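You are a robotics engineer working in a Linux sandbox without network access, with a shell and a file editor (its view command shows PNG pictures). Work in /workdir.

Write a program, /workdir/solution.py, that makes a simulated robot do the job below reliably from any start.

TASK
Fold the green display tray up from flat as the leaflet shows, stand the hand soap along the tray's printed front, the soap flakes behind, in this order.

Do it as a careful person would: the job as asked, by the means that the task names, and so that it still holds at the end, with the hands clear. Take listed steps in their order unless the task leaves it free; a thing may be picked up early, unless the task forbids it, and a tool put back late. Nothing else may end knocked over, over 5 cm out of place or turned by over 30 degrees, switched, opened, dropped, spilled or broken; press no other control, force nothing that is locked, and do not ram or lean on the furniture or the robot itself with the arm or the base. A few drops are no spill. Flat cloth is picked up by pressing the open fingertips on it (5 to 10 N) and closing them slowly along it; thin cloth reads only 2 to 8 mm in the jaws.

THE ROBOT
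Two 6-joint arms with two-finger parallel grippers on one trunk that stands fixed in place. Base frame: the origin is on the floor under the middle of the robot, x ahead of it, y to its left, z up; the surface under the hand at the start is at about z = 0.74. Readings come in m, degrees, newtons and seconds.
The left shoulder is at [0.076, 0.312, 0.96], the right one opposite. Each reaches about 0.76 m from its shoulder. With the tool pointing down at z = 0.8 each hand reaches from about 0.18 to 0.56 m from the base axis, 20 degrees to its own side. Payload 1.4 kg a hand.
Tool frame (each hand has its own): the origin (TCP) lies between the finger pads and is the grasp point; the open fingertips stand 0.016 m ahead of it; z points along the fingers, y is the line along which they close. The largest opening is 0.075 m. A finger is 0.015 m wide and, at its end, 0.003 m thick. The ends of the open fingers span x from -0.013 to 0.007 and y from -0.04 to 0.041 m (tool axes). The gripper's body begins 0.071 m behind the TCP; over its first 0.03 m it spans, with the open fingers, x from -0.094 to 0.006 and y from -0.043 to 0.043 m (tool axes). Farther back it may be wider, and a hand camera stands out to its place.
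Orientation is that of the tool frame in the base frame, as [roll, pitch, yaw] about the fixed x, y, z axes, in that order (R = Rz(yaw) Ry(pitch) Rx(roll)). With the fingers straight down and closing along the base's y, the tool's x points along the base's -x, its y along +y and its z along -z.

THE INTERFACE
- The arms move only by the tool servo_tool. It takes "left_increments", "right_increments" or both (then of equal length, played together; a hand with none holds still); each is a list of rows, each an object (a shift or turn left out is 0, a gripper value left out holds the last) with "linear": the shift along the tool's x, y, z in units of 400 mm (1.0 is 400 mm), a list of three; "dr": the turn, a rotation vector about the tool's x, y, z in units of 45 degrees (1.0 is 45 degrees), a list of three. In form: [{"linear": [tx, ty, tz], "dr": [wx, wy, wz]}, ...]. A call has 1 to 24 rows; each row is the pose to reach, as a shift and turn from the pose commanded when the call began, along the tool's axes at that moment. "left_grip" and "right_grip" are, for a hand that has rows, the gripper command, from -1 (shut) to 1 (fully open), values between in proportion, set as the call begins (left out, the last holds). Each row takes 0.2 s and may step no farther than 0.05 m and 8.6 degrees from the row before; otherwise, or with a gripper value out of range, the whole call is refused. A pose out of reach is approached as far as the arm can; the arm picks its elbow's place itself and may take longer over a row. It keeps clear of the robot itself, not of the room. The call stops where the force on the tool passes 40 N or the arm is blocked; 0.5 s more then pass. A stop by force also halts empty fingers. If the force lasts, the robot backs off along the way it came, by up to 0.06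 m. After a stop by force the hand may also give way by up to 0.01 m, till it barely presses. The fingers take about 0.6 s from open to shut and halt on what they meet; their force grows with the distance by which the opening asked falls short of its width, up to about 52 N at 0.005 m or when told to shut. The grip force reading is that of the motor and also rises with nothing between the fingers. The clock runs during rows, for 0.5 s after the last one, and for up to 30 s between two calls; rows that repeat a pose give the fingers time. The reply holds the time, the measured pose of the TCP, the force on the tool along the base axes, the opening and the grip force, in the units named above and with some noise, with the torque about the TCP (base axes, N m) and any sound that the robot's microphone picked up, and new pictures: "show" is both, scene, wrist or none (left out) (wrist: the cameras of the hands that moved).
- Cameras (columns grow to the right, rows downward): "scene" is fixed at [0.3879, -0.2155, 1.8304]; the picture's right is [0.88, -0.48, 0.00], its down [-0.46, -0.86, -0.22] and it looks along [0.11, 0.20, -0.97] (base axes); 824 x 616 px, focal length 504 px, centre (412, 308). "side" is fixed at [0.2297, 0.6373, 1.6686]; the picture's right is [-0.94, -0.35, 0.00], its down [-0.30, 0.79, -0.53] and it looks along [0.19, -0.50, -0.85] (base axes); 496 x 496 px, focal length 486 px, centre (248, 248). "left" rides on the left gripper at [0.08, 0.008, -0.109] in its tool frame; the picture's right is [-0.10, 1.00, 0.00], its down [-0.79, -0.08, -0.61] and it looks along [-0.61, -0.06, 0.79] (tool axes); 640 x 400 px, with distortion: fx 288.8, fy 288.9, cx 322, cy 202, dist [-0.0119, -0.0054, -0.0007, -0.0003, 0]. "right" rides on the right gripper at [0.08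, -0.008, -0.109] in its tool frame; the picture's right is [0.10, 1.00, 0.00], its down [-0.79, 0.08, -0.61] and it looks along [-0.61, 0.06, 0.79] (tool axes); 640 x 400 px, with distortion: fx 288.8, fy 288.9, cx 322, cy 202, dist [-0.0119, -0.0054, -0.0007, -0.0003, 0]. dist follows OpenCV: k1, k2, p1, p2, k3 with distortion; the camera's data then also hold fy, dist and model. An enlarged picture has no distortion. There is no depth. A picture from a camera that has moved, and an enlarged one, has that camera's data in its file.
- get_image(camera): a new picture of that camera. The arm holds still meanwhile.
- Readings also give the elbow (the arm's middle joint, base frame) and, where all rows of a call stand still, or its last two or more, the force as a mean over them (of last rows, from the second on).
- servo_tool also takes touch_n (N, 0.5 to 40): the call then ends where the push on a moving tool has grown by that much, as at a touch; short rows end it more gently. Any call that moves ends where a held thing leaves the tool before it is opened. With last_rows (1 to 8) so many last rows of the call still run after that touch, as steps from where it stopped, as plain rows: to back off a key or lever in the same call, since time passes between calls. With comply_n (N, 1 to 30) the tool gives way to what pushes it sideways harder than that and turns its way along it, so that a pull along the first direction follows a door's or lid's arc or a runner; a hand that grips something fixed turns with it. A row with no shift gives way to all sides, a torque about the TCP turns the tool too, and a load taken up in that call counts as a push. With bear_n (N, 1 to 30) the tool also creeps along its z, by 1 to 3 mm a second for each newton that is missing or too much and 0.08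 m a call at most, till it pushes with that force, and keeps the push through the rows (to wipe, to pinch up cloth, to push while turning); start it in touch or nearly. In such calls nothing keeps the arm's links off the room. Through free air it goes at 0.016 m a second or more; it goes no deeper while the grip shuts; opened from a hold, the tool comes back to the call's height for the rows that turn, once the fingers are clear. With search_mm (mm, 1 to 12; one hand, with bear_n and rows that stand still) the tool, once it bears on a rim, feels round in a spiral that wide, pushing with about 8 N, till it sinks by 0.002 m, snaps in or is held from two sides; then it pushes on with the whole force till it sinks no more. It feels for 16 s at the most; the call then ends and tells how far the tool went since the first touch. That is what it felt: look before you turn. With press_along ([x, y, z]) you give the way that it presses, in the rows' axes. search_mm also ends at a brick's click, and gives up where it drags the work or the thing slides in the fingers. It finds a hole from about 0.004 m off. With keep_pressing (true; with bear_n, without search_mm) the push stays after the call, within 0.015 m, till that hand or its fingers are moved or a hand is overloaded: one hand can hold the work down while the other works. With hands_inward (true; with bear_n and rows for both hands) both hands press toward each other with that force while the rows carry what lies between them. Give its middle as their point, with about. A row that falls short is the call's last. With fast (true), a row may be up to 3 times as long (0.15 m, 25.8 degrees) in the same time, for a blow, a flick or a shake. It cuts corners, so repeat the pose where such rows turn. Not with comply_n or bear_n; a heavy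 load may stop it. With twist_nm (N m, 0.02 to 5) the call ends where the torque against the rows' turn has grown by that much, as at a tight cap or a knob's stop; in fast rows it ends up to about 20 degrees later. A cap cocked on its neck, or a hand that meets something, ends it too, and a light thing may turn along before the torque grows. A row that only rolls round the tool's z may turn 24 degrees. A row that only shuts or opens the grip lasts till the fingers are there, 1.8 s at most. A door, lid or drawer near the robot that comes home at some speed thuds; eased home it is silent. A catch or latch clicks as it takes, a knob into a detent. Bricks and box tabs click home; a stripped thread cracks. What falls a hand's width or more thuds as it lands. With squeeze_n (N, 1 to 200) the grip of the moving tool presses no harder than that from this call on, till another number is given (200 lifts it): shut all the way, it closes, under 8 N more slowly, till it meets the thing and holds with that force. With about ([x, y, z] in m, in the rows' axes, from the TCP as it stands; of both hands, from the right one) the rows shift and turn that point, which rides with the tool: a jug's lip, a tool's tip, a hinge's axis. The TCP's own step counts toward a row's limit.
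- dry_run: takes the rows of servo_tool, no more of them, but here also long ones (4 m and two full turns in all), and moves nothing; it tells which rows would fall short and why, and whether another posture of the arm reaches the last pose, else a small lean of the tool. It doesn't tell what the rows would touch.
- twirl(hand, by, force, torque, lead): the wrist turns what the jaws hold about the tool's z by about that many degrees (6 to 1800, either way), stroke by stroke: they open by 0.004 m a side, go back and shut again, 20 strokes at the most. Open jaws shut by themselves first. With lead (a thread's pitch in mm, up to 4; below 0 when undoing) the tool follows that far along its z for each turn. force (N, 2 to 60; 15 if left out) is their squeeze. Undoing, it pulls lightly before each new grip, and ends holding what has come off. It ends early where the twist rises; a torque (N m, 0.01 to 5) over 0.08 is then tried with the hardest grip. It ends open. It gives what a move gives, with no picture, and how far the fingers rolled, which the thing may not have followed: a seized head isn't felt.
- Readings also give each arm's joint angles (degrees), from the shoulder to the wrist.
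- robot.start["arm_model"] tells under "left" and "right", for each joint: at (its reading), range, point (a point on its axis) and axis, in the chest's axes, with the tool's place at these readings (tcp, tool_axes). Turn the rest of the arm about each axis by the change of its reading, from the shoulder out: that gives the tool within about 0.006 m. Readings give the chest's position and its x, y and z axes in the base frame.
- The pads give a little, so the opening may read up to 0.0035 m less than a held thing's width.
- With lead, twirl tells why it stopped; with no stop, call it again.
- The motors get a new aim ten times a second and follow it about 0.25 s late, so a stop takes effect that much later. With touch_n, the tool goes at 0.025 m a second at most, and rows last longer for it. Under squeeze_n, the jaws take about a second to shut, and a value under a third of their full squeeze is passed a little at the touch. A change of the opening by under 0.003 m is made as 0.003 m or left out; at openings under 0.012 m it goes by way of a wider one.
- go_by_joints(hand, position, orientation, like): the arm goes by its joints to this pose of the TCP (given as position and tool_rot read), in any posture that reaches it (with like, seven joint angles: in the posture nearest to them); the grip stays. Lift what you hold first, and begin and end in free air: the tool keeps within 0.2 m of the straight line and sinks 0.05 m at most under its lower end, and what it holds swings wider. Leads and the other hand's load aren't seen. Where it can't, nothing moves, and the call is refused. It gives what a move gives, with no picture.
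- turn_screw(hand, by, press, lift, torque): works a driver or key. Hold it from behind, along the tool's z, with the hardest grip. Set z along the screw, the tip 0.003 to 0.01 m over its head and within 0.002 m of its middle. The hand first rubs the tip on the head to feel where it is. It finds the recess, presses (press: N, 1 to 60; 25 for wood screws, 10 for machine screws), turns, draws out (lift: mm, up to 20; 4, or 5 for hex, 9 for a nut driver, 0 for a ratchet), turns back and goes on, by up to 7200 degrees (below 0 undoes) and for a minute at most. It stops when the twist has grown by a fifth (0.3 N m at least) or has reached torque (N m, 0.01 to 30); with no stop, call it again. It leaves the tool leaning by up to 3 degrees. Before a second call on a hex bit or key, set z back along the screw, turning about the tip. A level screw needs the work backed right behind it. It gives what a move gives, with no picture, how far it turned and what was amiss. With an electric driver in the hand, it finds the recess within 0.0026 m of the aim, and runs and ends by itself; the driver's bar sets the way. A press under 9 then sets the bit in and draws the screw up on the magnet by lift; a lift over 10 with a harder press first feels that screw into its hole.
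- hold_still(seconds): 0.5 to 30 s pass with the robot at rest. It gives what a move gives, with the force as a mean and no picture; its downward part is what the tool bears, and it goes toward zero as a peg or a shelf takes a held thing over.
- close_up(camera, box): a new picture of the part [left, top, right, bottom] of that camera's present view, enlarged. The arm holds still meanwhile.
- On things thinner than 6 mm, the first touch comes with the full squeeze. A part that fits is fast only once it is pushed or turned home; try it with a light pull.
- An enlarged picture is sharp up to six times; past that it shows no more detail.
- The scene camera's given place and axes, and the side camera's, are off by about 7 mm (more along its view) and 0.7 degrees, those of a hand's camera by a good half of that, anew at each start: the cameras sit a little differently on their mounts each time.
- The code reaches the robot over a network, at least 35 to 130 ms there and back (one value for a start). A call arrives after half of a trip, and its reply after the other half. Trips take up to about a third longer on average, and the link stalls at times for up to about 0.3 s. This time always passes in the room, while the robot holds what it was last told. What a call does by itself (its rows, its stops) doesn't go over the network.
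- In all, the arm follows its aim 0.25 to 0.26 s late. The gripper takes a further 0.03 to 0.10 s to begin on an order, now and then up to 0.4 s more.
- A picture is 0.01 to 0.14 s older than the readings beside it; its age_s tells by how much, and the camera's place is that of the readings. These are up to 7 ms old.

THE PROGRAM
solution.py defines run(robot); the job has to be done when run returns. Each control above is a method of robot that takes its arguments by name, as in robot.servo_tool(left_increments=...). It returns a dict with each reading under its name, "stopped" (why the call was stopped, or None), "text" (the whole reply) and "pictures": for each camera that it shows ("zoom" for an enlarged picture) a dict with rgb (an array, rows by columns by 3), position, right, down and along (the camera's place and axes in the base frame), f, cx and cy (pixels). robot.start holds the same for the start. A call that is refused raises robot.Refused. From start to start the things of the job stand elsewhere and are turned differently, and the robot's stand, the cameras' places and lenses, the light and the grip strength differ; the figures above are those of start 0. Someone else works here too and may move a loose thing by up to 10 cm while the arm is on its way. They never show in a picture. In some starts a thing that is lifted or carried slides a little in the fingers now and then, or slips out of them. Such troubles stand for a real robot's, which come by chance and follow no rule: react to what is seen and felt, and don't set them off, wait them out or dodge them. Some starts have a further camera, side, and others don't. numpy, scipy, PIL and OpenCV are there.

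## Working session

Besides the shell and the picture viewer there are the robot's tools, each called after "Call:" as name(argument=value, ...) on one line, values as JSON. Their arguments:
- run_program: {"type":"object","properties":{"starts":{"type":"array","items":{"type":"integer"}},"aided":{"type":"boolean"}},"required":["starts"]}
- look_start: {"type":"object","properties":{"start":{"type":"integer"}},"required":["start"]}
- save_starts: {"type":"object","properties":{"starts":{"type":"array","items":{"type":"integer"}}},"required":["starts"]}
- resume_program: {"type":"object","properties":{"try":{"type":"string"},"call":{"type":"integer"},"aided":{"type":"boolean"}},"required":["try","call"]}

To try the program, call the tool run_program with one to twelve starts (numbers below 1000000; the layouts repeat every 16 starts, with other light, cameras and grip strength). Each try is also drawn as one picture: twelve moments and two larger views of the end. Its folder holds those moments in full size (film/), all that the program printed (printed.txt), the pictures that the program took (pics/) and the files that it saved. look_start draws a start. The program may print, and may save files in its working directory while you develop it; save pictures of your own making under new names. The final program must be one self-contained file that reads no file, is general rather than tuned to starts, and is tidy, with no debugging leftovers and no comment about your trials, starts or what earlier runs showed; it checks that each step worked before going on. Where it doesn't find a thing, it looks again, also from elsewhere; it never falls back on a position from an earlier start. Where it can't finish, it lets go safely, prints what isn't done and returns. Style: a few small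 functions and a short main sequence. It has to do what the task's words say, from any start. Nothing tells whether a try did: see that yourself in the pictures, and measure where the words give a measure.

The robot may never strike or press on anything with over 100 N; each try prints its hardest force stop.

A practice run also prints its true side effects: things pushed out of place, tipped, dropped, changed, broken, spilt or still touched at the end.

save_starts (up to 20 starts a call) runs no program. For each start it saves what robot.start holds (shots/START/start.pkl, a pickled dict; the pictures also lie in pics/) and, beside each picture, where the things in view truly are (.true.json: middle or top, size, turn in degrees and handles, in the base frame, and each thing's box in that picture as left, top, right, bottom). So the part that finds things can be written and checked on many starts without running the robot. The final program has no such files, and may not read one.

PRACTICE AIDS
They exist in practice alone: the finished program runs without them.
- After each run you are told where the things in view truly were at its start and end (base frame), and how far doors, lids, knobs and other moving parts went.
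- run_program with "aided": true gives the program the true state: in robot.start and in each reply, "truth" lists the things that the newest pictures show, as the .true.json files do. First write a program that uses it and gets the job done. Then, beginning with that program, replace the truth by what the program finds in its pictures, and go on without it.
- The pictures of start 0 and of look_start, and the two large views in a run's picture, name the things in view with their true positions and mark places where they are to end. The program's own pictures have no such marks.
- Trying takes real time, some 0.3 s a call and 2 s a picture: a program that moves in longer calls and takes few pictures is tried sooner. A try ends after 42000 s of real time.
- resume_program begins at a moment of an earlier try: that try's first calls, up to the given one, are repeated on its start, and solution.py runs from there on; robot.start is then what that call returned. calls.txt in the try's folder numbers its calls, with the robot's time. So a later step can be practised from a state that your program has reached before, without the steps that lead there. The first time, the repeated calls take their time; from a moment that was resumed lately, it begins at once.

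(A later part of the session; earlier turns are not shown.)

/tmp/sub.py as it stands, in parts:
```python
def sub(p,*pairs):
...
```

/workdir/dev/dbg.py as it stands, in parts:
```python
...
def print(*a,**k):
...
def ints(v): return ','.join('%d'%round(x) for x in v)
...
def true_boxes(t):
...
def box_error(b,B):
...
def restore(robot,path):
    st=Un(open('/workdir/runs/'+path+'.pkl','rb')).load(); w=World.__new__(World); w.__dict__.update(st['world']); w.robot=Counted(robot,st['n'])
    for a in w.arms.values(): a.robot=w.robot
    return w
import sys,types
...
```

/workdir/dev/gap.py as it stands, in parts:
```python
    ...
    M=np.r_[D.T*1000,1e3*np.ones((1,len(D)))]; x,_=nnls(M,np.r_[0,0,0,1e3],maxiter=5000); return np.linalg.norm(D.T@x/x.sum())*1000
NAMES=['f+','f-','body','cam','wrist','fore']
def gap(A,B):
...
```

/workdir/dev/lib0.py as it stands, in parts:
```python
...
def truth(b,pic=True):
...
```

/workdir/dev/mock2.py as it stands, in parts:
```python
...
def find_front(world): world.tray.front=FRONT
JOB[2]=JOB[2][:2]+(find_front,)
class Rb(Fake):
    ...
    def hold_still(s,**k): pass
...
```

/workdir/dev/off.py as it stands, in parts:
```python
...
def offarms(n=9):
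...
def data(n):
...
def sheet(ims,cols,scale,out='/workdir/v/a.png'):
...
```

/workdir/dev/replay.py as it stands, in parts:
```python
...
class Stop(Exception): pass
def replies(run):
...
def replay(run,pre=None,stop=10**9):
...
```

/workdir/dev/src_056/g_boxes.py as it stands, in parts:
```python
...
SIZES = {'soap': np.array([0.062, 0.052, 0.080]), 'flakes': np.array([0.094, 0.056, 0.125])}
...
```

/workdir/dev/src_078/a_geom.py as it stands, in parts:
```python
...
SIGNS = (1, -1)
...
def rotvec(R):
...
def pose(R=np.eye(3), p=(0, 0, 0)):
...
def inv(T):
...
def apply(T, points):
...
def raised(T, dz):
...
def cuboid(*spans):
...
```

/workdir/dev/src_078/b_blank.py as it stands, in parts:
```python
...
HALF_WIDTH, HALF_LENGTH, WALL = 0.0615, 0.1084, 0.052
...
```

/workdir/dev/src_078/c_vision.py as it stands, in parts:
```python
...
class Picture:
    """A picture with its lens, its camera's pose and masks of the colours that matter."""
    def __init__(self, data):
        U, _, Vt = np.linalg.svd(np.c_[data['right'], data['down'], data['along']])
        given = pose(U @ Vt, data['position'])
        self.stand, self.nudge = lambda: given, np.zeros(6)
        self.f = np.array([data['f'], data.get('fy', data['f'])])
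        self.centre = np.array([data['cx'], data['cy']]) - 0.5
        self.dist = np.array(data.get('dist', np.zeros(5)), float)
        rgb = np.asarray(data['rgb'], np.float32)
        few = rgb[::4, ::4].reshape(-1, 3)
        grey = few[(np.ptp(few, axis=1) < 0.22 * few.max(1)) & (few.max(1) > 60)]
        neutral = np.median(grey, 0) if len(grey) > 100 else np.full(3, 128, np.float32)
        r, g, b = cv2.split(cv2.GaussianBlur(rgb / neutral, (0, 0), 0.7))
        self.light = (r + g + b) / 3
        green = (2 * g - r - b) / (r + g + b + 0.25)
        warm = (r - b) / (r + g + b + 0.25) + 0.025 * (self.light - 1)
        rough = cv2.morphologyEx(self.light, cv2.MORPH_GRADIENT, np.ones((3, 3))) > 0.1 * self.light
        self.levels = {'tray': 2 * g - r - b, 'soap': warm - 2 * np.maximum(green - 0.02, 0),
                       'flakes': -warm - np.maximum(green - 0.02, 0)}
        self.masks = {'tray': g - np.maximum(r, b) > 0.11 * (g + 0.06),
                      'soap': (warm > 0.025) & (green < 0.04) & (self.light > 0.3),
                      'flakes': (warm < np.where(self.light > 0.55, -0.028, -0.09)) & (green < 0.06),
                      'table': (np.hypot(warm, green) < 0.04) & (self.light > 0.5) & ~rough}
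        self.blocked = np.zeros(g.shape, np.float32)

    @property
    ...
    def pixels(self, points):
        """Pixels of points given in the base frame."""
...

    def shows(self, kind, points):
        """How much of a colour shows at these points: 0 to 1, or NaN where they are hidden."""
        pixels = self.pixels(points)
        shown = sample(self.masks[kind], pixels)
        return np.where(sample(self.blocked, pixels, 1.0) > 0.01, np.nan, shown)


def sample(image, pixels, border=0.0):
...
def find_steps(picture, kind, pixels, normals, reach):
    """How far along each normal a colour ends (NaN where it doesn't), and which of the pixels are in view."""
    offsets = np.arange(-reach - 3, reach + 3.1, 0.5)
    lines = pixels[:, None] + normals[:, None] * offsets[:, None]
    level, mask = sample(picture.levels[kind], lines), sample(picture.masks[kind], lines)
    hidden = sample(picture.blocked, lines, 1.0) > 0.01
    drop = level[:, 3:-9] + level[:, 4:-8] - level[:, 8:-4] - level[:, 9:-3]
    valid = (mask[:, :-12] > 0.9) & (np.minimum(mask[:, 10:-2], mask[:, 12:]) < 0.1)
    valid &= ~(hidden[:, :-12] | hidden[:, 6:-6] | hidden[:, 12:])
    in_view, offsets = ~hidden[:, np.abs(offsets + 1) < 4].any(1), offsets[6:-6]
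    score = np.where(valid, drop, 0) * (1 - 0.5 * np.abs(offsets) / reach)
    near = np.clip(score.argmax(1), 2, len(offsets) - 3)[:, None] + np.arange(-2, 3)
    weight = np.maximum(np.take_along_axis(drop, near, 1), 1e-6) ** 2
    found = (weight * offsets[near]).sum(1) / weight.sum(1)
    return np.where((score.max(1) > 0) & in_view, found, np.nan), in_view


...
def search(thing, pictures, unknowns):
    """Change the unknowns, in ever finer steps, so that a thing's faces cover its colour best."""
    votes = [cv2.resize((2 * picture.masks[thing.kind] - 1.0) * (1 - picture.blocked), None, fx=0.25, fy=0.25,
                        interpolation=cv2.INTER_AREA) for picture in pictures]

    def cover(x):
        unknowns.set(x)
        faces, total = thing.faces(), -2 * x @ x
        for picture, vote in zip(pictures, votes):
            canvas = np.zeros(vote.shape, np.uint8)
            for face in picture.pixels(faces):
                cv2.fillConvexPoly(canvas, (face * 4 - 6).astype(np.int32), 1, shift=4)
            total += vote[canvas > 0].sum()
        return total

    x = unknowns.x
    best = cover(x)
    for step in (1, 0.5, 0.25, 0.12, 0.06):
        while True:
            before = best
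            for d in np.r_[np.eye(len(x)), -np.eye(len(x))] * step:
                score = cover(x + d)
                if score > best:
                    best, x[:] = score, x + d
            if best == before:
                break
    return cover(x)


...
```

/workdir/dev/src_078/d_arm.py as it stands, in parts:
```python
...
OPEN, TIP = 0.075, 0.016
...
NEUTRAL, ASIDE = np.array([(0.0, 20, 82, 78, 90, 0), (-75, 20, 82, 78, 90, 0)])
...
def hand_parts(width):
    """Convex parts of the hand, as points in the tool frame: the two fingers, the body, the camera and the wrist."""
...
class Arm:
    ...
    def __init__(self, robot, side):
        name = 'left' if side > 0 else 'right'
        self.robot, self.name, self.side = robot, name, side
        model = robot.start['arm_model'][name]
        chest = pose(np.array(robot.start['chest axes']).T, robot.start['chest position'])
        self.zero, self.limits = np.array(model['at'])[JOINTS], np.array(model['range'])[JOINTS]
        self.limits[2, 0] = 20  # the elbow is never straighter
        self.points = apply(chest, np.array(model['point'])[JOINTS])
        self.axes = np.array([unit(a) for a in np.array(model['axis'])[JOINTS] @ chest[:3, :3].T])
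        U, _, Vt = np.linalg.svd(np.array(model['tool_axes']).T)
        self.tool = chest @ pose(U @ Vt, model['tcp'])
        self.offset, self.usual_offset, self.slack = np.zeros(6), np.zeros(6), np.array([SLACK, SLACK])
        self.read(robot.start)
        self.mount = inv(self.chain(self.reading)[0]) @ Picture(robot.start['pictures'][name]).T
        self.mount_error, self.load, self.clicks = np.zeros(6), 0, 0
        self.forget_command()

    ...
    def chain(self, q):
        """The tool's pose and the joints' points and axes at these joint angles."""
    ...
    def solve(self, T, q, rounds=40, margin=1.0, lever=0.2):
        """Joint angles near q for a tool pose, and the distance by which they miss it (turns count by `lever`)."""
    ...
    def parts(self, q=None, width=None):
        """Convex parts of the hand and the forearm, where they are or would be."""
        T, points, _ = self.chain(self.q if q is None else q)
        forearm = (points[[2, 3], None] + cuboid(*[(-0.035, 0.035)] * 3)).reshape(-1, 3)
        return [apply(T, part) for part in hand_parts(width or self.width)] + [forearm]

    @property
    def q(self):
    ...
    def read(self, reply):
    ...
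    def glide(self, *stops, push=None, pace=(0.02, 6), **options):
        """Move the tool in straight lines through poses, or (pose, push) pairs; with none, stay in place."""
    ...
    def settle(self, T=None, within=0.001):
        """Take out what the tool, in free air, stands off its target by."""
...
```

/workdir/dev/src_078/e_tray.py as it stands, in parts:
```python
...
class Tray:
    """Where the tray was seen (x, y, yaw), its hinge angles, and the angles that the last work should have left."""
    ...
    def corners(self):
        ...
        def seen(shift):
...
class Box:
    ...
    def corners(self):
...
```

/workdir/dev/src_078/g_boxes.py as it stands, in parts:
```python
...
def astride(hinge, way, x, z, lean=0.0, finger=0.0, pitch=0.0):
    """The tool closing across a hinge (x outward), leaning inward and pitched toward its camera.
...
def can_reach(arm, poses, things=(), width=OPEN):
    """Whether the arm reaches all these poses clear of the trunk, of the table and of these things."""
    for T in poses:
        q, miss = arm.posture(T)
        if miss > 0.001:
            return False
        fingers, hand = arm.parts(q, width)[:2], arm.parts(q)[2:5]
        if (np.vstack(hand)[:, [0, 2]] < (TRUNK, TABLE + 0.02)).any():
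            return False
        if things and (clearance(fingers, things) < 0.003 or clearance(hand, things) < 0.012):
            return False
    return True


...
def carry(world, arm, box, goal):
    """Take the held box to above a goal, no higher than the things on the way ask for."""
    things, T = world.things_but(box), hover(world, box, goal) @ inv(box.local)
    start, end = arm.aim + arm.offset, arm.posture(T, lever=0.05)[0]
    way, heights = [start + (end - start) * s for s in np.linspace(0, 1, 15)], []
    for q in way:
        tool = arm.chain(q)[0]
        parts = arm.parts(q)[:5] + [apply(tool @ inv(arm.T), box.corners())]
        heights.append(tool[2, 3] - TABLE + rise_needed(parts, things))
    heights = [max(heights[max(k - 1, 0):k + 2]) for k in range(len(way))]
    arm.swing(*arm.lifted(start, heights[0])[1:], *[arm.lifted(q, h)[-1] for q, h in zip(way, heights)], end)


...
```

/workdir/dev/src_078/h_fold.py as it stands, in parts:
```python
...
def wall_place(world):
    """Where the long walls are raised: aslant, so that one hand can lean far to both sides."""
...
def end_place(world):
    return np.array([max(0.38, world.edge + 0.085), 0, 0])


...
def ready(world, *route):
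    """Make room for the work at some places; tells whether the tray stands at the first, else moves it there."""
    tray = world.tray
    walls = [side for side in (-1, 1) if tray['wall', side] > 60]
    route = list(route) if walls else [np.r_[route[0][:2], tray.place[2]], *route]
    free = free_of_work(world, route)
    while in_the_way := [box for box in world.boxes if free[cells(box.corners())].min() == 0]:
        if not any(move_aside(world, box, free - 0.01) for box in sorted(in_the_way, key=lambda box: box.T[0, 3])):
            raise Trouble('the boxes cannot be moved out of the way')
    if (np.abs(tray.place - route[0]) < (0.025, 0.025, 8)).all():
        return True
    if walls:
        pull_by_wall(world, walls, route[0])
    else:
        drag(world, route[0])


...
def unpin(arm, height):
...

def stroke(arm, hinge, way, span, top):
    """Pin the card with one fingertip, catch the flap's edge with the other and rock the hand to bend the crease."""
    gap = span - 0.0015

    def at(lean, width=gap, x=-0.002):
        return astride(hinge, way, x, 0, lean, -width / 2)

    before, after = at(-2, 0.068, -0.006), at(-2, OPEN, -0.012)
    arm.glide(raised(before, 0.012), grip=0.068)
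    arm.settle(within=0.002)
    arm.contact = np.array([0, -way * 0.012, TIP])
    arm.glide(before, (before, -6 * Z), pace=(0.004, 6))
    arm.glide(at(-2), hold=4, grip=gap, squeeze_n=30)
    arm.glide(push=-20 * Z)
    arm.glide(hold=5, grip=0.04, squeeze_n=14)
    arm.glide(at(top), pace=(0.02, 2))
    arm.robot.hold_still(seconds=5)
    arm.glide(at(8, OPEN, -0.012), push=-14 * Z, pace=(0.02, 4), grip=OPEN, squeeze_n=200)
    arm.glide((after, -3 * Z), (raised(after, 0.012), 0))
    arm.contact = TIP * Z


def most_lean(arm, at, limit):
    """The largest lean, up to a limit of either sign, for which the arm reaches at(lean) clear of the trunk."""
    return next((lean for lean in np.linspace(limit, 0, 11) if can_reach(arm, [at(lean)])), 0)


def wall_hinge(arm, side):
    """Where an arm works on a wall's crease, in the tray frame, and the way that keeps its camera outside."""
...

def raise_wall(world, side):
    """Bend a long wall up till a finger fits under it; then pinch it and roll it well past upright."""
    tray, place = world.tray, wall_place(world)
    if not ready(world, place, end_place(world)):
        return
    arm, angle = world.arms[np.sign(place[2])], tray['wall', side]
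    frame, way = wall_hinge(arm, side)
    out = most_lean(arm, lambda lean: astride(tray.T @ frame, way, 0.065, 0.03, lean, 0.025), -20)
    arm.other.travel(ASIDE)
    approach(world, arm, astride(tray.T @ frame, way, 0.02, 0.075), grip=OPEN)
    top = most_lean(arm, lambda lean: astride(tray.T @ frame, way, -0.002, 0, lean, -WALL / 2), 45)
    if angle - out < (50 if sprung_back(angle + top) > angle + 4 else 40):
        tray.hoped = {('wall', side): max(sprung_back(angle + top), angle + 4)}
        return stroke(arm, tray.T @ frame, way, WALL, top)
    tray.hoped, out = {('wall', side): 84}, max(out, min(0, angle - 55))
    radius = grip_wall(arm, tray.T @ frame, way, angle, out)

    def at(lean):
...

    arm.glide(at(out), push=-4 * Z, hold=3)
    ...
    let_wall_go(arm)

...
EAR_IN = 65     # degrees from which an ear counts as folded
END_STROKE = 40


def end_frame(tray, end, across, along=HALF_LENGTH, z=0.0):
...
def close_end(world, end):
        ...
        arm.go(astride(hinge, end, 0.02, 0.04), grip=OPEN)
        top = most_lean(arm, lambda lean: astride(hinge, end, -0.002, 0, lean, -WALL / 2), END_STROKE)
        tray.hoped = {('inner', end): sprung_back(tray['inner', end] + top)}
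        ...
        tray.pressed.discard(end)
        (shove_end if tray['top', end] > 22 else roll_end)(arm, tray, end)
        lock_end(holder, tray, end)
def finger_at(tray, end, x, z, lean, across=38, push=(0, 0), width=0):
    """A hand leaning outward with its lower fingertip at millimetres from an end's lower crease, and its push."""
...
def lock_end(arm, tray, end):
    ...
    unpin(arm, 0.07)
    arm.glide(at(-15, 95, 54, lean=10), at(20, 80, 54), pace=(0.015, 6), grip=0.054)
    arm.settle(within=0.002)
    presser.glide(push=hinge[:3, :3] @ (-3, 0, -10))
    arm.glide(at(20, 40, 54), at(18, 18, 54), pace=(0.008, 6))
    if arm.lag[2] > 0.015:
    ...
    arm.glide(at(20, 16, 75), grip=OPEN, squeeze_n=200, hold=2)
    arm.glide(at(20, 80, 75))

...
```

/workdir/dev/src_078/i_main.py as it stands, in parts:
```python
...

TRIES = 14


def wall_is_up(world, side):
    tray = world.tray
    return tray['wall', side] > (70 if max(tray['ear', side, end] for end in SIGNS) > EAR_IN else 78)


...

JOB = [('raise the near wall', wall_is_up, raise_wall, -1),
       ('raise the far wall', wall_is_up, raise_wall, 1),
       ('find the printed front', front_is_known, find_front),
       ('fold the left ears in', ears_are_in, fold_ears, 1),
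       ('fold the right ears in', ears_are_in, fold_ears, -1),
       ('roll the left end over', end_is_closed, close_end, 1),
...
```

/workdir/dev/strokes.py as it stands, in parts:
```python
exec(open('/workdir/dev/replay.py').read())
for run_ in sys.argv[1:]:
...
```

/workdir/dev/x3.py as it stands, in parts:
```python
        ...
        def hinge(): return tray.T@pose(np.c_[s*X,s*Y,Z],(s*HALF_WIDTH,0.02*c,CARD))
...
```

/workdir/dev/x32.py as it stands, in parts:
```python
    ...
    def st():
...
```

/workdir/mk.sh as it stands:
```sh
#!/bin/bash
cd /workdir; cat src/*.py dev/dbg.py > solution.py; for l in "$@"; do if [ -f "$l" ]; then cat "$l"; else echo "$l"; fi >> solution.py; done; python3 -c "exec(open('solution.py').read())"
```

```bash
cd /workdir && python3 - <<'E'
exec(open('/workdir/dev/replay.py').read())
for run in ('071_start29','071_start21','071_start28','071_start23','071_start16','071_start17'):
    R=replies(run)
    print(run,[n for n,(nm,k,r) in R.items() if isinstance(r,dict) and 'would meet' in r['text']],[n for n,(nm,k,r) in R.items() if isinstance(r,dict) and 'click' in str(r.get('heard'))])
E
grep -n "dry_run" dev/*.py | head
```

```text
071_start29 [] [449, 547]
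071_start21 [604, 606, 609, 612, 614, 617, 620, 623, 625, 628, 631, 633] [535]
071_start28 [] [558, 666]
071_start23 [] []
071_start16 [] [475, 613]
071_start17 [] [568, 658]
```

```bash
cd /workdir && python3 dev/gap.py 071_start28 536 552 | cut -c1-150;  python3 dev/gap.py 071_start21 598 607 | cut -c1-190; python3 dev/gap.py 071_start29 432 440 | cut -c1-150
```

```text
536 r body/f+ 33 f-/f+ 39 cam/f+ 44 []
537 r body/f+ 33 f-/f+ 37 f+/f+ 43 []
538 r body/f+ 31 f-/f+ 37 cam/f+ 42 []
539 l body/f+ 31 f-/f+ 37 cam/f+ 42 []
540 r body/f+ 19 f-/f+ 21 body/body 23 []
541 r body/body 19 f-/f+ 21 body/f+ 24 []
542 r body/body 15 f-/f+ 21 f+/f+ 25 []
543 r body/body 13 f-/f+ 20 f-/f- 23 []
544 l body/body 14 f-/f+ 21 f-/f- 24 []
545 r body/body 13 f-/f+ 20 f-/f- 23 []
546 l body/body 13 f-/f+ 20 f-/f- 23 []
547 r body/body 10 f-/f+ 20 f-/f- 22 []
548 l body/body 11 f-/f+ 21 f-/f- 23 []
549 r body/body 10 f-/f+ 20 f-/f- 22 []
550 l body/body 11 f-/f+ 20 f-/f- 23 []
551 r body/body 10 f-/f+ 20 f-/f- 23 []
552 r body/body 10 f-/f+ 21 f-/f- 23 []
598 r f-/f+ 238 f-/f- 241 f+/f+ 242 []
599 r f-/f+ 239 f-/f- 242 f+/f+ 243 []
600 r f-/f+ 208 f-/f- 211 f+/f+ 211 []
601 r body/f+ 108 body/f- 110 f-/f+ 122 []
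602 r f-/f+ 93 f-/f- 93 body/f+ 96 []
603 l f-/f+ 92 f+/f+ 94 f-/f- 95 []
604 l f-/body 22 f-/cam 31 f-/f+ 33 ['(row 10: the arm would meet the other arm; short by 0.005 m and 1.0 degrees)']
606 l f-/body 21 f-/cam 25 f-/f+ 32 ['(row 1: the arm would meet the other arm; short by 0.023 m and 8.0 degrees)']
607  f-/body 21 f-/cam 25 f-/f+ 32 []
432 r body/f+ 18 f-/f+ 23 f+/f+ 27 []
433 r body/f+ 21 f-/f+ 23 body/body 24 []
434 r body/body 21 body/f+ 22 f-/f+ 22 []
435 l body/body 21 body/f+ 22 f-/f+ 22 []
436 r body/body 20 body/f+ 22 f-/f+ 23 []
437 r body/body 21 f-/f+ 23 body/f+ 23 []
438 l body/body 20 f-/f+ 23 body/f+ 23 []
439 r body/body 18 body/f+ 22 f-/f+ 23 []
440 l body/body 19 body/f+ 22 f-/f+ 23 []
```

```bash
cd /workdir && cat > dev/x33.py <<'E'
def dry(arm,*Ts):
    rows=[inv(arm.commanded)@arm.chain(arm.solve(T,arm.q)[0]-arm.offset)[0] for T in Ts]
    r=arm.robot.dry_run(**{arm.name+'_increments':[{'linear':(D[:3,3]/0.4).tolist(),'dr':(np.degrees(rotvec(D[:3,:3]))/45).tolist()} for D in rows]})
    return r['text']
class Done(Exception): pass
def lock_end(arm,tray,end):
    presser=arm.other
    unpin(arm,0.07)
    def at(x,z,width,lean=0,across=-0.02,pitch=35): return astride(end_frame(tray,end,across),end,x/1000,z/1000,lean,width/2000,pitch)
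    print(dry(arm,at(20,80,54)))
    def probe():
        print('presser q',presser.reading.round(0),'cmd',presser.solve(presser.commanded,presser.reading)[0].round(0))
        for k in ({},dict(across=-0.03),dict(across=-0.01),dict(pitch=25),dict(pitch=45),dict(lean=10)):
            out=[]
            for x,z,w in ((20,100,54),(20,80,54),(20,60,54),(20,40,54),(18,18,54),(1.5,12,10)):
                t=dry(arm,at(x,z,w,**k)); i=t.find('short by'); out.append('ok' if i<0 else t[i+9:i+14]+('O' if 'other arm' in t else '?'))
            print(k,*out)
    probe()
    presser.glide(push=end_frame(tray,end,0)[:3,:3]@(-3,0,-8)); probe()
    raise Enough
E
./mk.sh "RESUME='079_start32/pre364'" dev/x33.py
```

```text
(no output)
```

Call:
resume_program(try="079_start32", call=364, aided=true)

```text
start 32: the program ran to its end; ended at 976 s after 93 calls; force stops 0; side effects: soap tray left inner is still touched; picture: runs/087_start32/film.png
truly, at the start (base frame, m): green display tray middle [0.485, 0.008, 0.741], turned -120.0 degrees; hand soap box middle [0.682, 0.291, 0.78], turned 11.0 degrees; hand soap box middle [0.484, 0.297, 0.78], turned -78.0 degrees; hand soap box middle [0.463, 0.451, 0.78], turned 28.0 degrees; soap flakes box middle [0.411, -0.279, 0.802], turned 106.0 degrees; soap flakes box middle [0.633, -0.306, 0.802], turned 153.0 degrees; green display tray right inner wall middle [0.389, -0.16, 0.741], turned to 0.0 degrees (shut 90.0, open 0.0); green display tray right wall top middle [0.403, -0.135, 0.741], turned to 0.0 degrees (shut 90.0, open 0.0); green display tray left front ear middle [0.476, 0.166, 0.741], turned to 0.0 degrees (shut 90.0, open 0.0)
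truly, at the end (base frame, m): green display tray middle [0.427, -0.006, 0.742], turned -92.0 degrees; hand soap box middle [0.682, 0.291, 0.78], turned 11.0 degrees; hand soap box middle [0.402, 0.601, 0.78], turned -137.0 degrees; hand soap box middle [0.468, 0.512, 0.78], turned 28.0 degrees; soap flakes box middle [0.423, -0.538, 0.802], turned -34.0 degrees; soap flakes box middle [0.633, -0.306, 0.802], turned 153.0 degrees; green display tray left back ear middle [0.471, 0.095, 0.772], turned to 97.3 degrees (shut 90.0, open 0.0); green display tray left wall top middle [0.43, 0.099, 0.796], turned to 62.1 degrees (shut 90.0, open 0.0); green display tray left inner wall middle [0.43, 0.071, 0.795], turned to 33.3 degrees (shut 90.0, open 0.0); green display tray left outer wall middle [0.43, 0.103, 0.768], turned to 90.1 degrees (shut 90.0, open 0.0); green display tray front wall middle [0.362, -0.004, 0.768], turned to 82.7 degrees (shut 90.0, open 0.0); green display tray left front ear middle [0.393, 0.1, 0.77], turned to 90.3 degrees (shut 90.0, open 0.0); green display tray back wall middle [0.494, -0.008, 0.768], turned to 77.8 degrees (shut 90.0, open 0.0); green display tray right front ear middle [0.386, -0.11, 0.77], turned to 88.4 degrees (shut 90.0, open 0.0); green display tray right back ear middle [0.464, -0.113, 0.772], turned to 86.7 degrees (shut 90.0, open 0.0); green display tray right outer wall middle [0.423, -0.141, 0.742], turned to 0.1 degrees (shut 90.0, open 0.0)
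truly, parts that move: green display tray right inner wall turns from 90 (shut) to 0 (open) degrees: 0 at the start, 0 to 0 on the way, -0 at the end; green display tray right wall top turns from 90 (shut) to 0 (open) degrees: 0 at the start, 0 to 0 on the way, -0 at the end; green display tray left front ear turns from 90 (shut) to 0 (open) degrees: 0 at the start, -5.1 to 172 on the way, 90.3 at the end; green display tray left inner wall turns from 90 (shut) to 0 (open) degrees: 0 at the start, 0 to 39.3 on the way, 33.3 at the end; green display tray left wall top turns from 90 (shut) to 0 (open) degrees: 0 at the start, -2 to 62.2 on the way, 62.1 at the end; green display tray left outer wall turns from 90 (shut) to 0 (open) degrees: 0 at the start, -0.1 to 90.2 on the way, 90.1 at the end; green display tray front wall turns from 90 (shut) to 0 (open) degrees: 0 at the start, 0 to 138.3 on the way, 82.7 at the end; green display tray left back ear turns from 90 (shut) to 0 (open) degrees: 0 at the start, -8.3 to 172 on the way, 97.3 at the end
Not done: cut off by the development cap
```

```bash
cd /workdir && cat runs/$(ls runs | tail -1)/log.txt | cut -c1-400
```

```text
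[364] 663s 0.422,-0.001,-1 err -5,5,1.3 W+77/77 W-82/82 E++88/87 E-+86/86 I+11/15 E+-88/87 E--89/88
== roll the left end over
  pk 375 r 0.94 tip 2,-1,0 T -2,3,0
right hand would fall short: row 1 (row 1: the arm would meet the other arm; short by 0.008 m and 3.0 degrees; no clear posture reaches the last pose from here; it does with the tool turned by [1.0, 15.0, 0.0] degrees about the base axes)
presser q [  7.  72.  60.  57.  17. -13.] cmd [  7.  77.  63.  50.  31. -15.]
{} 0.007O 0.008O 0.006O ok ok ok
{'across': -0.03} 0.008O 0.008O 0.003O ok ok ok
{'across': -0.01} 0.006O 0.007O 0.006O ok ok ok
{'pitch': 25} ok 0.003O ok ok ok ok
{'pitch': 45} 0.004O ok ok ok ok ok
{'lean': 10} ok ok ok ok ok ok
presser q [  7.  72.  60.  57.  17. -12.] cmd [  7.  74.  62.  53.  24. -14.]
{} 0.006O 0.005O ok ok ok ok
{'across': -0.03} 0.007O ok ok ok ok ok
{'across': -0.01} 0.006O 0.005O ok ok ok ok
{'pitch': 25} ok ok ok ok ok ok
{'pitch': 45} ok ok ok ok ok ok
{'lean': 10} ok ok ok ok ok ok
Not done: cut off by the development cap
```

```bash
cd /workdir && cat dev/sub.py dev/sv.py dev/bx.py && python3 - <<'E'
exec(open('/workdir/dev/off.py').read())
A=offarms(9)
for x in (0.38,0.40,0.415,0.43,0.445):
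    out=[]
    for yaw in (4,0,-4,-8):
        t=Tray((x,0,yaw)); a=A['left']
        P=[finger_at(t,1,-13,54,72)[0],finger_at(t,1,1,22,68,38,(0,0),36)[0],finger_at(t,1,95,35,55,38,(0,0),36)[0],finger_at(t,1,45,30,62,38,(0,0),36)[0]]
        r=[a.solve(T,NEUTRAL,80) for T in P]
        out.append('%d: el %s miss %.0f'%(yaw,ints([q[2] for q,m in r]),1000*max(m for q,m in r)))
    print(x,*out,sep=' | ')
E
```

```text
def sub(p,*pairs):
    p='/workdir/'+p; s=open(p).read()
    for a,b in pairs:
        assert a in s,(p,a); s=s.replace(a,b)
    open(p,'w').write(s)
# python3 dev/sv.py run pre : draws the first survey after this pickle
exec(open('/workdir/dev/replay.py').read())
run_,pre=sys.argv[1],int(sys.argv[2]); P=[]
_pic=Arm.picture
def picture(self,data=None):
    p=_pic(self,data); p.n=WORLD.robot.n; return p
Arm.picture=picture
_tt=track_tray
def track_tray(world,pictures):
    ok=_tt(world,pictures); ims=[]
    for p in pictures:
        q=sighting(world,p,world.tray)[0]; fit([(q,world.tray)],Unknowns((q.nudge,np.repeat([0.001,0.2],3))),(5,3))
        im=show(run_,p.n,q,[world.tray]); c=q.pixels(world.tray.corners()); lo=np.maximum(c.min(0)-40,0).astype(int); hi=(c.max(0)+40).astype(int)
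        ims.append(im[lo[1]:hi[1],lo[0]:hi[0]])
    print(ok,state(world)); sheet(ims,2,float(sys.argv[3]) if len(sys.argv)>3 else 2.5); raise Stop('drawn')
replay(run_,pre)
# python3 dev/bx.py run pre a b : held box, estimated and true, in the tray frame
exec(open('/workdir/dev/replay.py').read())
run_,pre,a_,b_=sys.argv[1],*map(int,sys.argv[2:5])
_read=Arm.read
def read(self,reply):
    _read(self,reply)
    n=WORLD.robot.n; w=WORLD
    if a_<=n<=b_:
        T=true_tray(w); t=[x for x in tr(reply) if x['name'].endswith('box')]
        s=''
        for b in w.boxes:
            if b.holder is self or (b.holder is w.tray and b is LAST[0]):
                LAST[0]=b
                P=inv(w.tray.T)@b.T; s+='est '+ints([*P[:3,3]*1000,wrap(yaw_of(P)-90,180)])+' tilt '+ints(np.degrees(P[:2,2]))
                c=min(t,key=lambda x:np.linalg.norm(np.array(x['centre'])-b.T[:3,3])) if t else None
                if c: s+='  true '+ints([*apply(inv(T.T),c['centre'])*1000,wrap(c['yaw']-T.place[2]-90,180)])+' tilt %d'%c['tilt']
        print('   ',n,self.name[0],s,'| w %.1f'%(1000*self.width),'lag',ints(1000*self.lag),'F',ints(self.force),'| tray',ints(T.place*(1000,1000,1)),(reply['stopped'] or '')[:50],*[l[:40] for l in reply['text'].splitlines() if 'heard' in l])
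LAST=[None]
Arm.read=read
replay(run_,pre,b_)
0.38 | 4: el 96,95,91,93 miss 0 | 0: el 85,85,80,83 miss 0 | -4: el 72,73,69,71 miss 0 | -8: el 58,60,55,58 miss 0
0.4 | 4: el 89,88,83,86 miss 0 | 0: el 76,77,72,74 miss 0 | -4: el 62,63,58,61 miss 0 | -8: el 43,46,41,44 miss 1
0.415 | 4: el 83,82,78,80 miss 0 | 0: el 69,70,65,67 miss 0 | -4: el 53,54,48,52 miss 0 | -8: el 32,30,37,34 miss 8
0.43 | 4: el 77,76,71,74 miss 0 | 0: el 62,62,57,59 miss 0 | -4: el 40,43,36,40 miss 0 | -8: el 26,23,32,21 miss 19
0.445 | 4: el 70,69,64,66 miss 0 | 0: el 52,53,46,50 miss 0 | -4: el 21,22,31,26 miss 7 | -8: el 21,21,27,21 miss 22
```

```bash
cd /workdir && python3 - <<'E'
exec(open('dev/sub.py').read())
s=open('src/h_fold.py').read()
a=s.index('def stroke('); b=s.index('def most_lean')
s=s[:a]+'''def stroke(arm, hinge, way, span, top):
    """Pin the card with one fingertip, catch the flap's edge with the other and rock the hand to bend the crease."""
    gap, inward = span + 0.003, -4 * hinge[:3, 0]

    def at(lean, width=gap, x=-0.0065):
        return astride(hinge, way, x, 0, lean, -width / 2)

    level = at(-2, OPEN, -0.011)
    arm.glide(raised(level, 0.012), grip=OPEN)
    arm.settle(within=0.002)
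    arm.contact = np.array([0, -way * 0.012, TIP])
    arm.glide(level, (level, -6 * Z), pace=(0.004, 6))
    arm.glide(at((-2, -2.7, -1.4)[arm.slips % 3]), hold=4, grip=gap, squeeze_n=30)
    arm.glide(push=inward - 20 * Z)
    arm.glide(hold=5, grip=0.04, squeeze_n=14)
    arm.glide(at(top / 2), (at(top), inward - 16 * Z), pace=(0.02, 2))
    arm.slips = arm.slips + 1 if arm.width < 0.042 else 0
    arm.robot.hold_still(seconds=5)
    arm.glide(at(8, OPEN, -0.011), push=-14 * Z, pace=(0.02, 4), grip=OPEN, squeeze_n=200)
    arm.glide((level, -3 * Z), (raised(level, 0.012), 0))
    arm.contact = TIP * Z


'''+s[b:]
open('src/h_fold.py','w').write(s)
sub('src/d_arm.py',("self.mount_error, self.load, self.clicks = np.zeros(6), 0, 0","self.mount_error, self.load, self.clicks, self.slips = np.zeros(6), 0, 0, 0"))
sub('src/h_fold.py',
('''def raise_wall(world, side):
    """Bend a long wall up till a finger fits under it; then pinch it and roll it well past upright."""
    tray, place = world.tray, wall_place(world)
    if not ready(world, place, end_place(world)):
        return
    arm, angle = world.arms[np.sign(place[2])], tray['wall', side]
    frame, way = wall_hinge(arm, side)
''','''def wall_is_up(tray, side):
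    return tray['wall', side] > (70 if max(tray['ear', side, end] for end in SIGNS) > EAR_IN else 78)


def rocking_room(arm, tray, side):
    """How far a hand can rock inward over a wall's crease."""
    frame, way = wall_hinge(arm, side)
    return most_lean(arm, lambda lean: astride(tray.T @ frame, way, -0.0065, 0, lean, -WALL / 2), 45)


def raise_wall(world):
    """Bend the handier long wall up till a finger fits under it; then pinch it and roll it well past upright."""
    tray, place = world.tray, wall_place(world)
    if not ready(world, place, end_place(world)):
        return
    arm = world.arms[np.sign(place[2])]
    side = max((side for side in (-1, 1) if not wall_is_up(tray, side)),
               key=lambda side: max(tray['wall', side], 10) + min(rocking_room(arm, tray, side), 40))
    angle, (frame, way) = tray['wall', side], wall_hinge(arm, side)
'''),
("    top = most_lean(arm, lambda lean: astride(tray.T @ frame, way, -0.002, 0, lean, -WALL / 2), 45)\n","    top = rocking_room(arm, tray, side)\n"),
("astride(hinge, end, -0.002, 0, lean, -WALL / 2), END_STROKE)","astride(hinge, end, -0.0065, 0, lean, -WALL / 2), 40)"),
("END_STROKE = 40\n",""),
("world.edge + 0.085","world.edge + 0.075"),
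("    if (np.abs(tray.place - route[0]) < (0.025, 0.025, 8)).all():","    if (np.abs(tray.place - route[0]) < ((0.015, 0.025, 4) if len(route) == 1 else (0.025, 0.025, 8))).all():"),
("(shove_end if tray['top', end] > 22 else roll_end)","(shove_end if tray['outer', end] > 30 else roll_end)"),
("arm.glide(at(-15, 95, 54, lean=10), at(20, 80, 54), pace","arm.glide(at(-15, 100, 54, 14), at(20, 85, 54, 12), pace"),
("arm.glide(at(20, 40, 54), at(18, 18, 54), pace","arm.glide(at(20, 40, 54, 4), at(18, 18, 54), pace"),
("    arm.glide(at(20, 80, 75))","    arm.glide(at(20, 85, 75, 8))"))
sub('src/i_main.py',
('''def wall_is_up(world, side):
    tray = world.tray
    return tray['wall', side] > (70 if max(tray['ear', side, end] for end in SIGNS) > EAR_IN else 78)
''','''def walls_are_up(world):
    return all(wall_is_up(world.tray, side) for side in SIGNS)
'''),
("""JOB = [('raise the near wall', wall_is_up, raise_wall, -1),
       ('raise the far wall', wall_is_up, raise_wall, 1),
""","""JOB = [('raise the long walls', walls_are_up, raise_wall),
"""),("TRIES = 14","TRIES = 20"))
sub('dev/mock2.py',("JOB[2]=JOB[2][:2]","JOB[1]=JOB[1][:2]"))
sub('dev/dbg.py',("    for a in w.arms.values(): a.robot=w.robot\n","    for a in w.arms.values(): a.robot=w.robot; a.__dict__.setdefault('slips',0)\n"))
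E
cat dev/mont.py; ls runs/079_start19 | grep "^c" | head -24 | tr '\n' ' '; ls shots/19/pics; cd runs/079_start19; python3 ../../dev/mont.py /workdir/v/a.png 3 0.66 c007.png c010.png c012.png c014.png c017.png c019.png c023.png c025.png ../../shots/19/pics/*left.png
```

```text
import sys,cv2,numpy as np
def mont(files,out,cols=2,scale=1.0,labels=None):
    ims=[cv2.imread(f) if isinstance(f,str) else f for f in files]
    ims=[cv2.resize(i,None,fx=scale,fy=scale,interpolation=cv2.INTER_AREA if scale<1 else cv2.INTER_CUBIC) for i in ims]
    h=max(i.shape[0] for i in ims); w=max(i.shape[1] for i in ims)
    rows=(len(ims)+cols-1)//cols
    M=np.zeros((rows*h,cols*w,3),np.uint8)
    for k,i in enumerate(ims):
        r,c=divmod(k,cols); M[r*h:r*h+i.shape[0],c*w:c*w+i.shape[1]]=i
        t=labels[k] if labels else (files[k].split('/')[-1] if isinstance(files[k],str) else str(k))
        cv2.putText(M,t,(c*w+4,r*h+16),0,0.5,(0,0,255),2)
    cv2.imwrite(out,M)
if __name__=='__main__':
    mont(sys.argv[4:],sys.argv[1],int(sys.argv[2]),float(sys.argv[3]))
c007.png c010.png c012.png c014.png c017.png c019.png c021.png c024.png c026.png c028.png c030.png c032.png c034.png c036.png c038.png c042.png c044.png c048.png c050.png c053.png c055.png c059.png c060.png c061.png 000_left.json
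000_left.png
000_left.true.json
000_right.json
000_right.png
000_right.true.json
000_scene.json
000_scene.png
000_scene.true.json
000_side.json
000_side.png
000_side.true.json[ WARN:0@0.056] global loadsave.cpp:275 findDecoder imread_('c023.png'): can't open/read file: check file path/integrity
[ WARN:0@0.056] global loadsave.cpp:275 findDecoder imread_('c025.png'): can't open/read file: check file path/integrity
Traceback (most recent call last):
  File "/workdir/runs/079_start19/../../dev/mont.py", line 14, in <module>
    mont(sys.argv[4:],sys.argv[1],int(sys.argv[2]),float(sys.argv[3]))
    ~~~~^^^^^^^^^^^^^^^^^^^^^^^^^^^^^^^^^^^^^^^^^^^^^^^^^^^^^^^^^^^^^^
  File "/workdir/runs/079_start19/../../dev/mont.py", line 4, in mont
    ims=[cv2.resize(i,None,fx=scale,fy=scale,interpolation=cv2.INTER_AREA if scale<1 else cv2.INTER_CUBIC) for i in ims]
         ~~~~~~~~~~^^^^^^^^^^^^^^^^^^^^^^^^^^^^^^^^^^^^^^^^^^^^^^^^^^^^^^^^^^^^^^^^^^^^^^^^^^^^^^^^^^^^^^^
cv2.error: OpenCV(4.12.0) /io/opencv/modules/imgproc/src/resize.cpp:4208: error: (-215:Assertion failed) !ssize.empty() in function 'resize'
```

View /workdir/v/a.png

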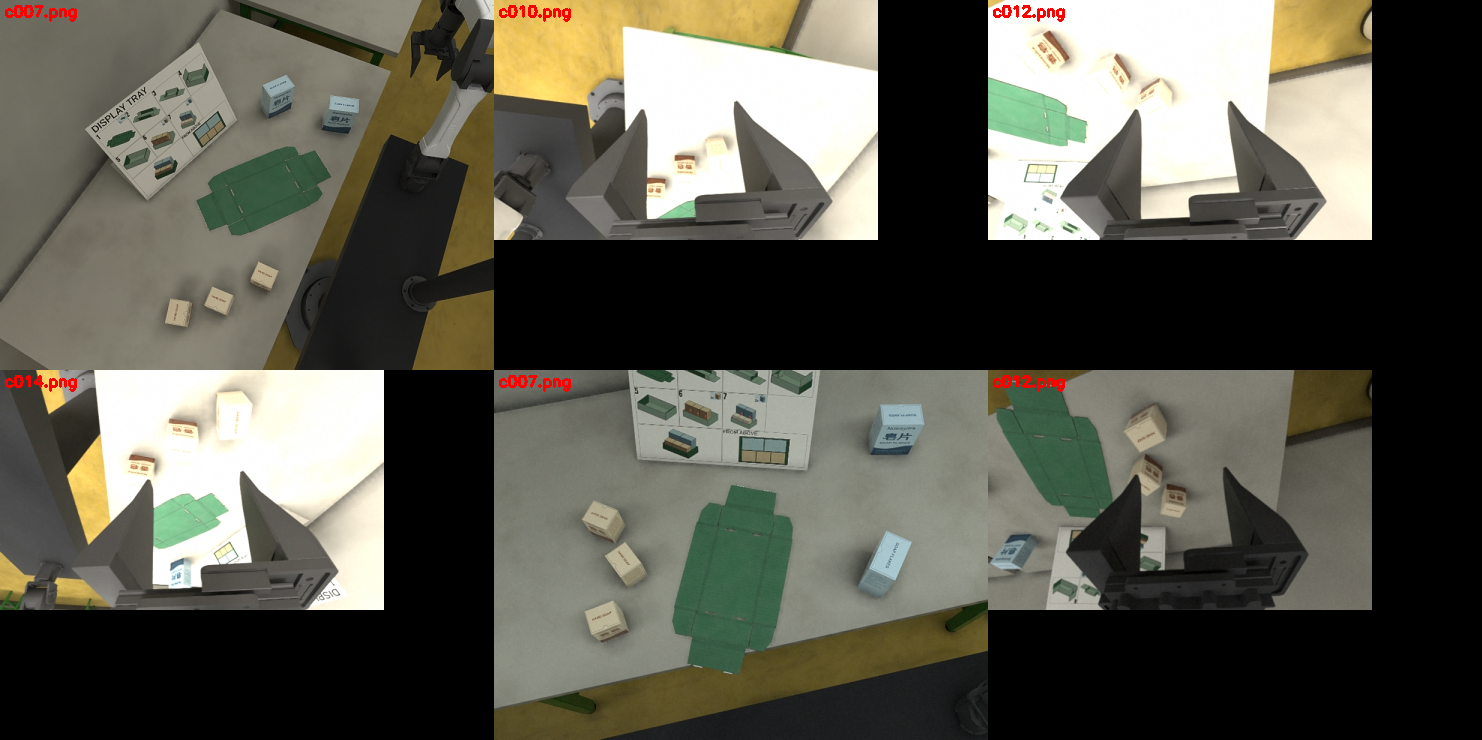

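```bash
cd /workdir && cat > dev/st.py <<'E'
# python3 dev/st.py run pre : draws the boxes in the pictures of the first survey after this pickle
exec(open('/workdir/dev/replay.py').read())
run_,pre=sys.argv[1],int(sys.argv[2])
_init=Picture.__init__
def init(self,data): _init(self,data); self.rgb=np.array(data['rgb'])
Picture.__init__=init
def still_there(world,box,pictures):
    ims=[]
    for p in pictures:
        im=p.rgb.copy(); im[p.blocked>0]=im[p.blocked>0]//2+(60,0,60)
        for b in world.boxes:
            cv2.polylines(im,[cv2.convexHull(p.pixels(b.corners()).astype(np.int32))],True,(255,0,0),1)
        ims.append(im)
    sheet(ims,2,0.9); raise Stop('drawn')
replay(run_,pre)
E
python3 dev/st.py 079_start45 241
```

```text
stop drawn
```

View /workdir/v/a.png

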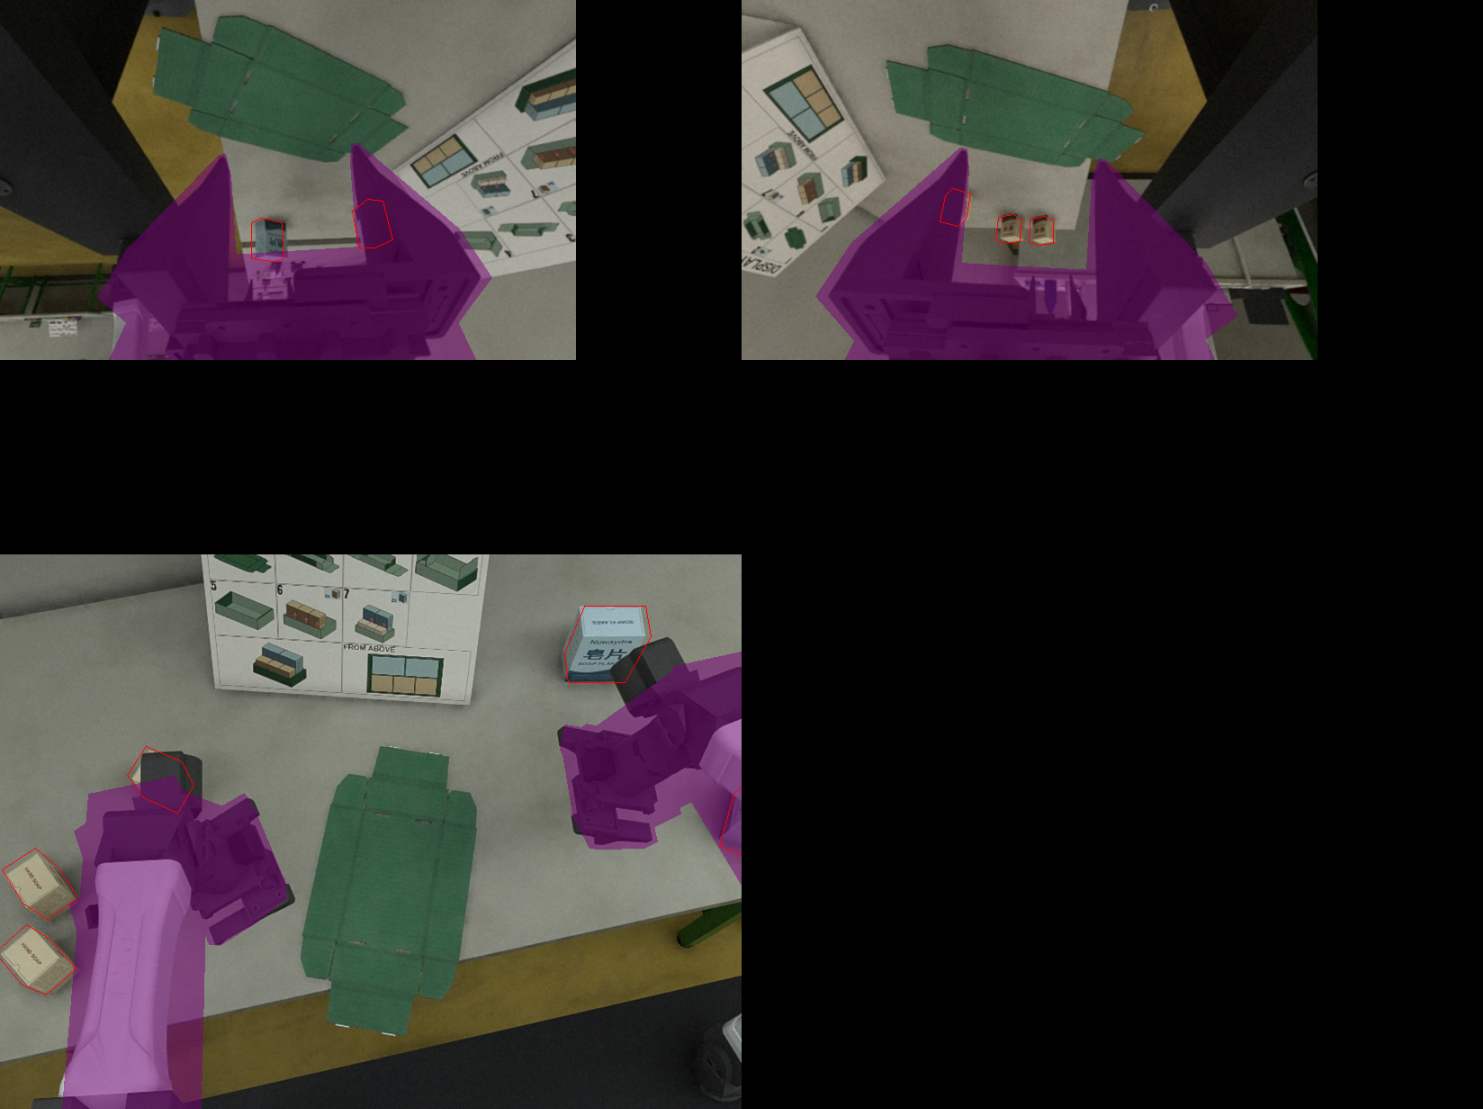

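```bash
cd /workdir && python3 - <<'E'
exec(open('dev/sub.py').read())
sub('src/d_arm.py',
('''        """Convex parts of the hand and the forearm, where they are or would be."""
        T, points, _ = self.chain(self.q if q is None else q)
        forearm = (points[[2, 3], None] + cuboid(*[(-0.035, 0.035)] * 3)).reshape(-1, 3)
        return [apply(T, part) for part in hand_parts(width or self.width)] + [forearm]
''','''        """Convex parts of the hand, the wrist's motor, the forearm and the upper arm, where they are or would be."""
        T, points, axes = self.chain(self.q if q is None else q)
        motor = apply(pose(np.c_[axes[4], axes[3], np.cross(axes[4], axes[3])], points[4]),
                      cuboid((0, 0.065), (-0.034, 0.034), (-0.034, 0.034)))
        links = [(points[k:k + 2, None] + cuboid(*[(-0.035, 0.035)] * 3)).reshape(-1, 3) for k in (2, 1)]
        return [apply(T, part) for part in hand_parts(width or self.width)] + [motor] + links
'''))
sub('src/g_boxes.py',("arm.parts(q)[2:5]","arm.parts(q)[2:6]"),("arm.parts(q)[:5]","arm.parts(q)[:6]"))
sub('src/c_vision.py',
("        self.blocked = np.zeros(g.shape, np.float32)\n","        self.blocked, self.glare = np.zeros(g.shape, np.float32), rgb.max(2) > 250\n"),
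('''    def shows(self, kind, points):
        """How much of a colour shows at these points: 0 to 1, or NaN where they are hidden."""
        pixels = self.pixels(points)
        shown = sample(self.masks[kind], pixels)
        return np.where(sample(self.blocked, pixels, 1.0) > 0.01, np.nan, shown)
''','''    def washed_out(self, kind):
        """Where the picture is too bright to tell whether a pale box is there."""
        return self.glare & ~self.masks[kind] & (kind in SIZES)

    def shows(self, kind, points):
        """How much of a colour shows at these points: 0 to 1, or NaN where that cannot be seen."""
        pixels = self.pixels(points)
        shown = sample(self.masks[kind], pixels)
        return np.where(sample(self.blocked + self.washed_out(kind), pixels, 1.0) > 0.01, np.nan, shown)
'''),
("    in_view, offsets = ~hidden[:, np.abs(offsets + 1) < 4].any(1), offsets[6:-6]\n",
 "    washed = sample(picture.washed_out(kind), pixels - 3 * normals) > 0.5\n    in_view, offsets = ~hidden[:, np.abs(offsets + 1) < 4].any(1) & (valid.any(1) | ~washed), offsets[6:-6]\n"),
('''    votes = [cv2.resize((2 * picture.masks[thing.kind] - 1.0) * (1 - picture.blocked), None, fx=0.25, fy=0.25,
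                        interpolation=cv2.INTER_AREA) for picture in pictures]
''','''    votes = [(2 * picture.masks[thing.kind] - 1.0) * (1 - picture.blocked) * ~picture.washed_out(thing.kind)
             for picture in pictures]
    votes = [cv2.resize(vote, None, fx=0.25, fy=0.25, interpolation=cv2.INTER_AREA) for vote in votes]
'''))
sub('dev/gap.py',("'wrist','fore']","'wrist','motor','fore','upper']"))
E
python3 dev/st.py 079_start45 241; cp v/a.png v/b.png; python3 - <<'E'
exec(open('/workdir/dev/replay.py').read())
w=replay('079_start19',None,60)
print([ (b.kind,box_error(b,true_boxes(w.robot.truth.values()) or [b])) for b in w.boxes])
E
```

```text
stop drawn
calibrated 0.98 [ 1.   1.  -0.2  1.7  1.1  1.1] [-0.6  0.7  0.4  2.6  0.1 -3. ]
  box soap [0.3219 0.1217] 0.80 False
  box soap [0.4034 0.2388] 0.75 False
  box soap [0.4866 0.3109] 0.60 False
  box soap [0.3217 0.1215] 0.80 False
  box soap [0.4036 0.239 ] 0.75 False
stop diverged at 42: servo_tool for get_image
[('soap', array([0., 0., 0., 0.])), ('soap', array([0., 0., 0., 0.])), ('soap', array([0., 0., 0., 0.]))]
```

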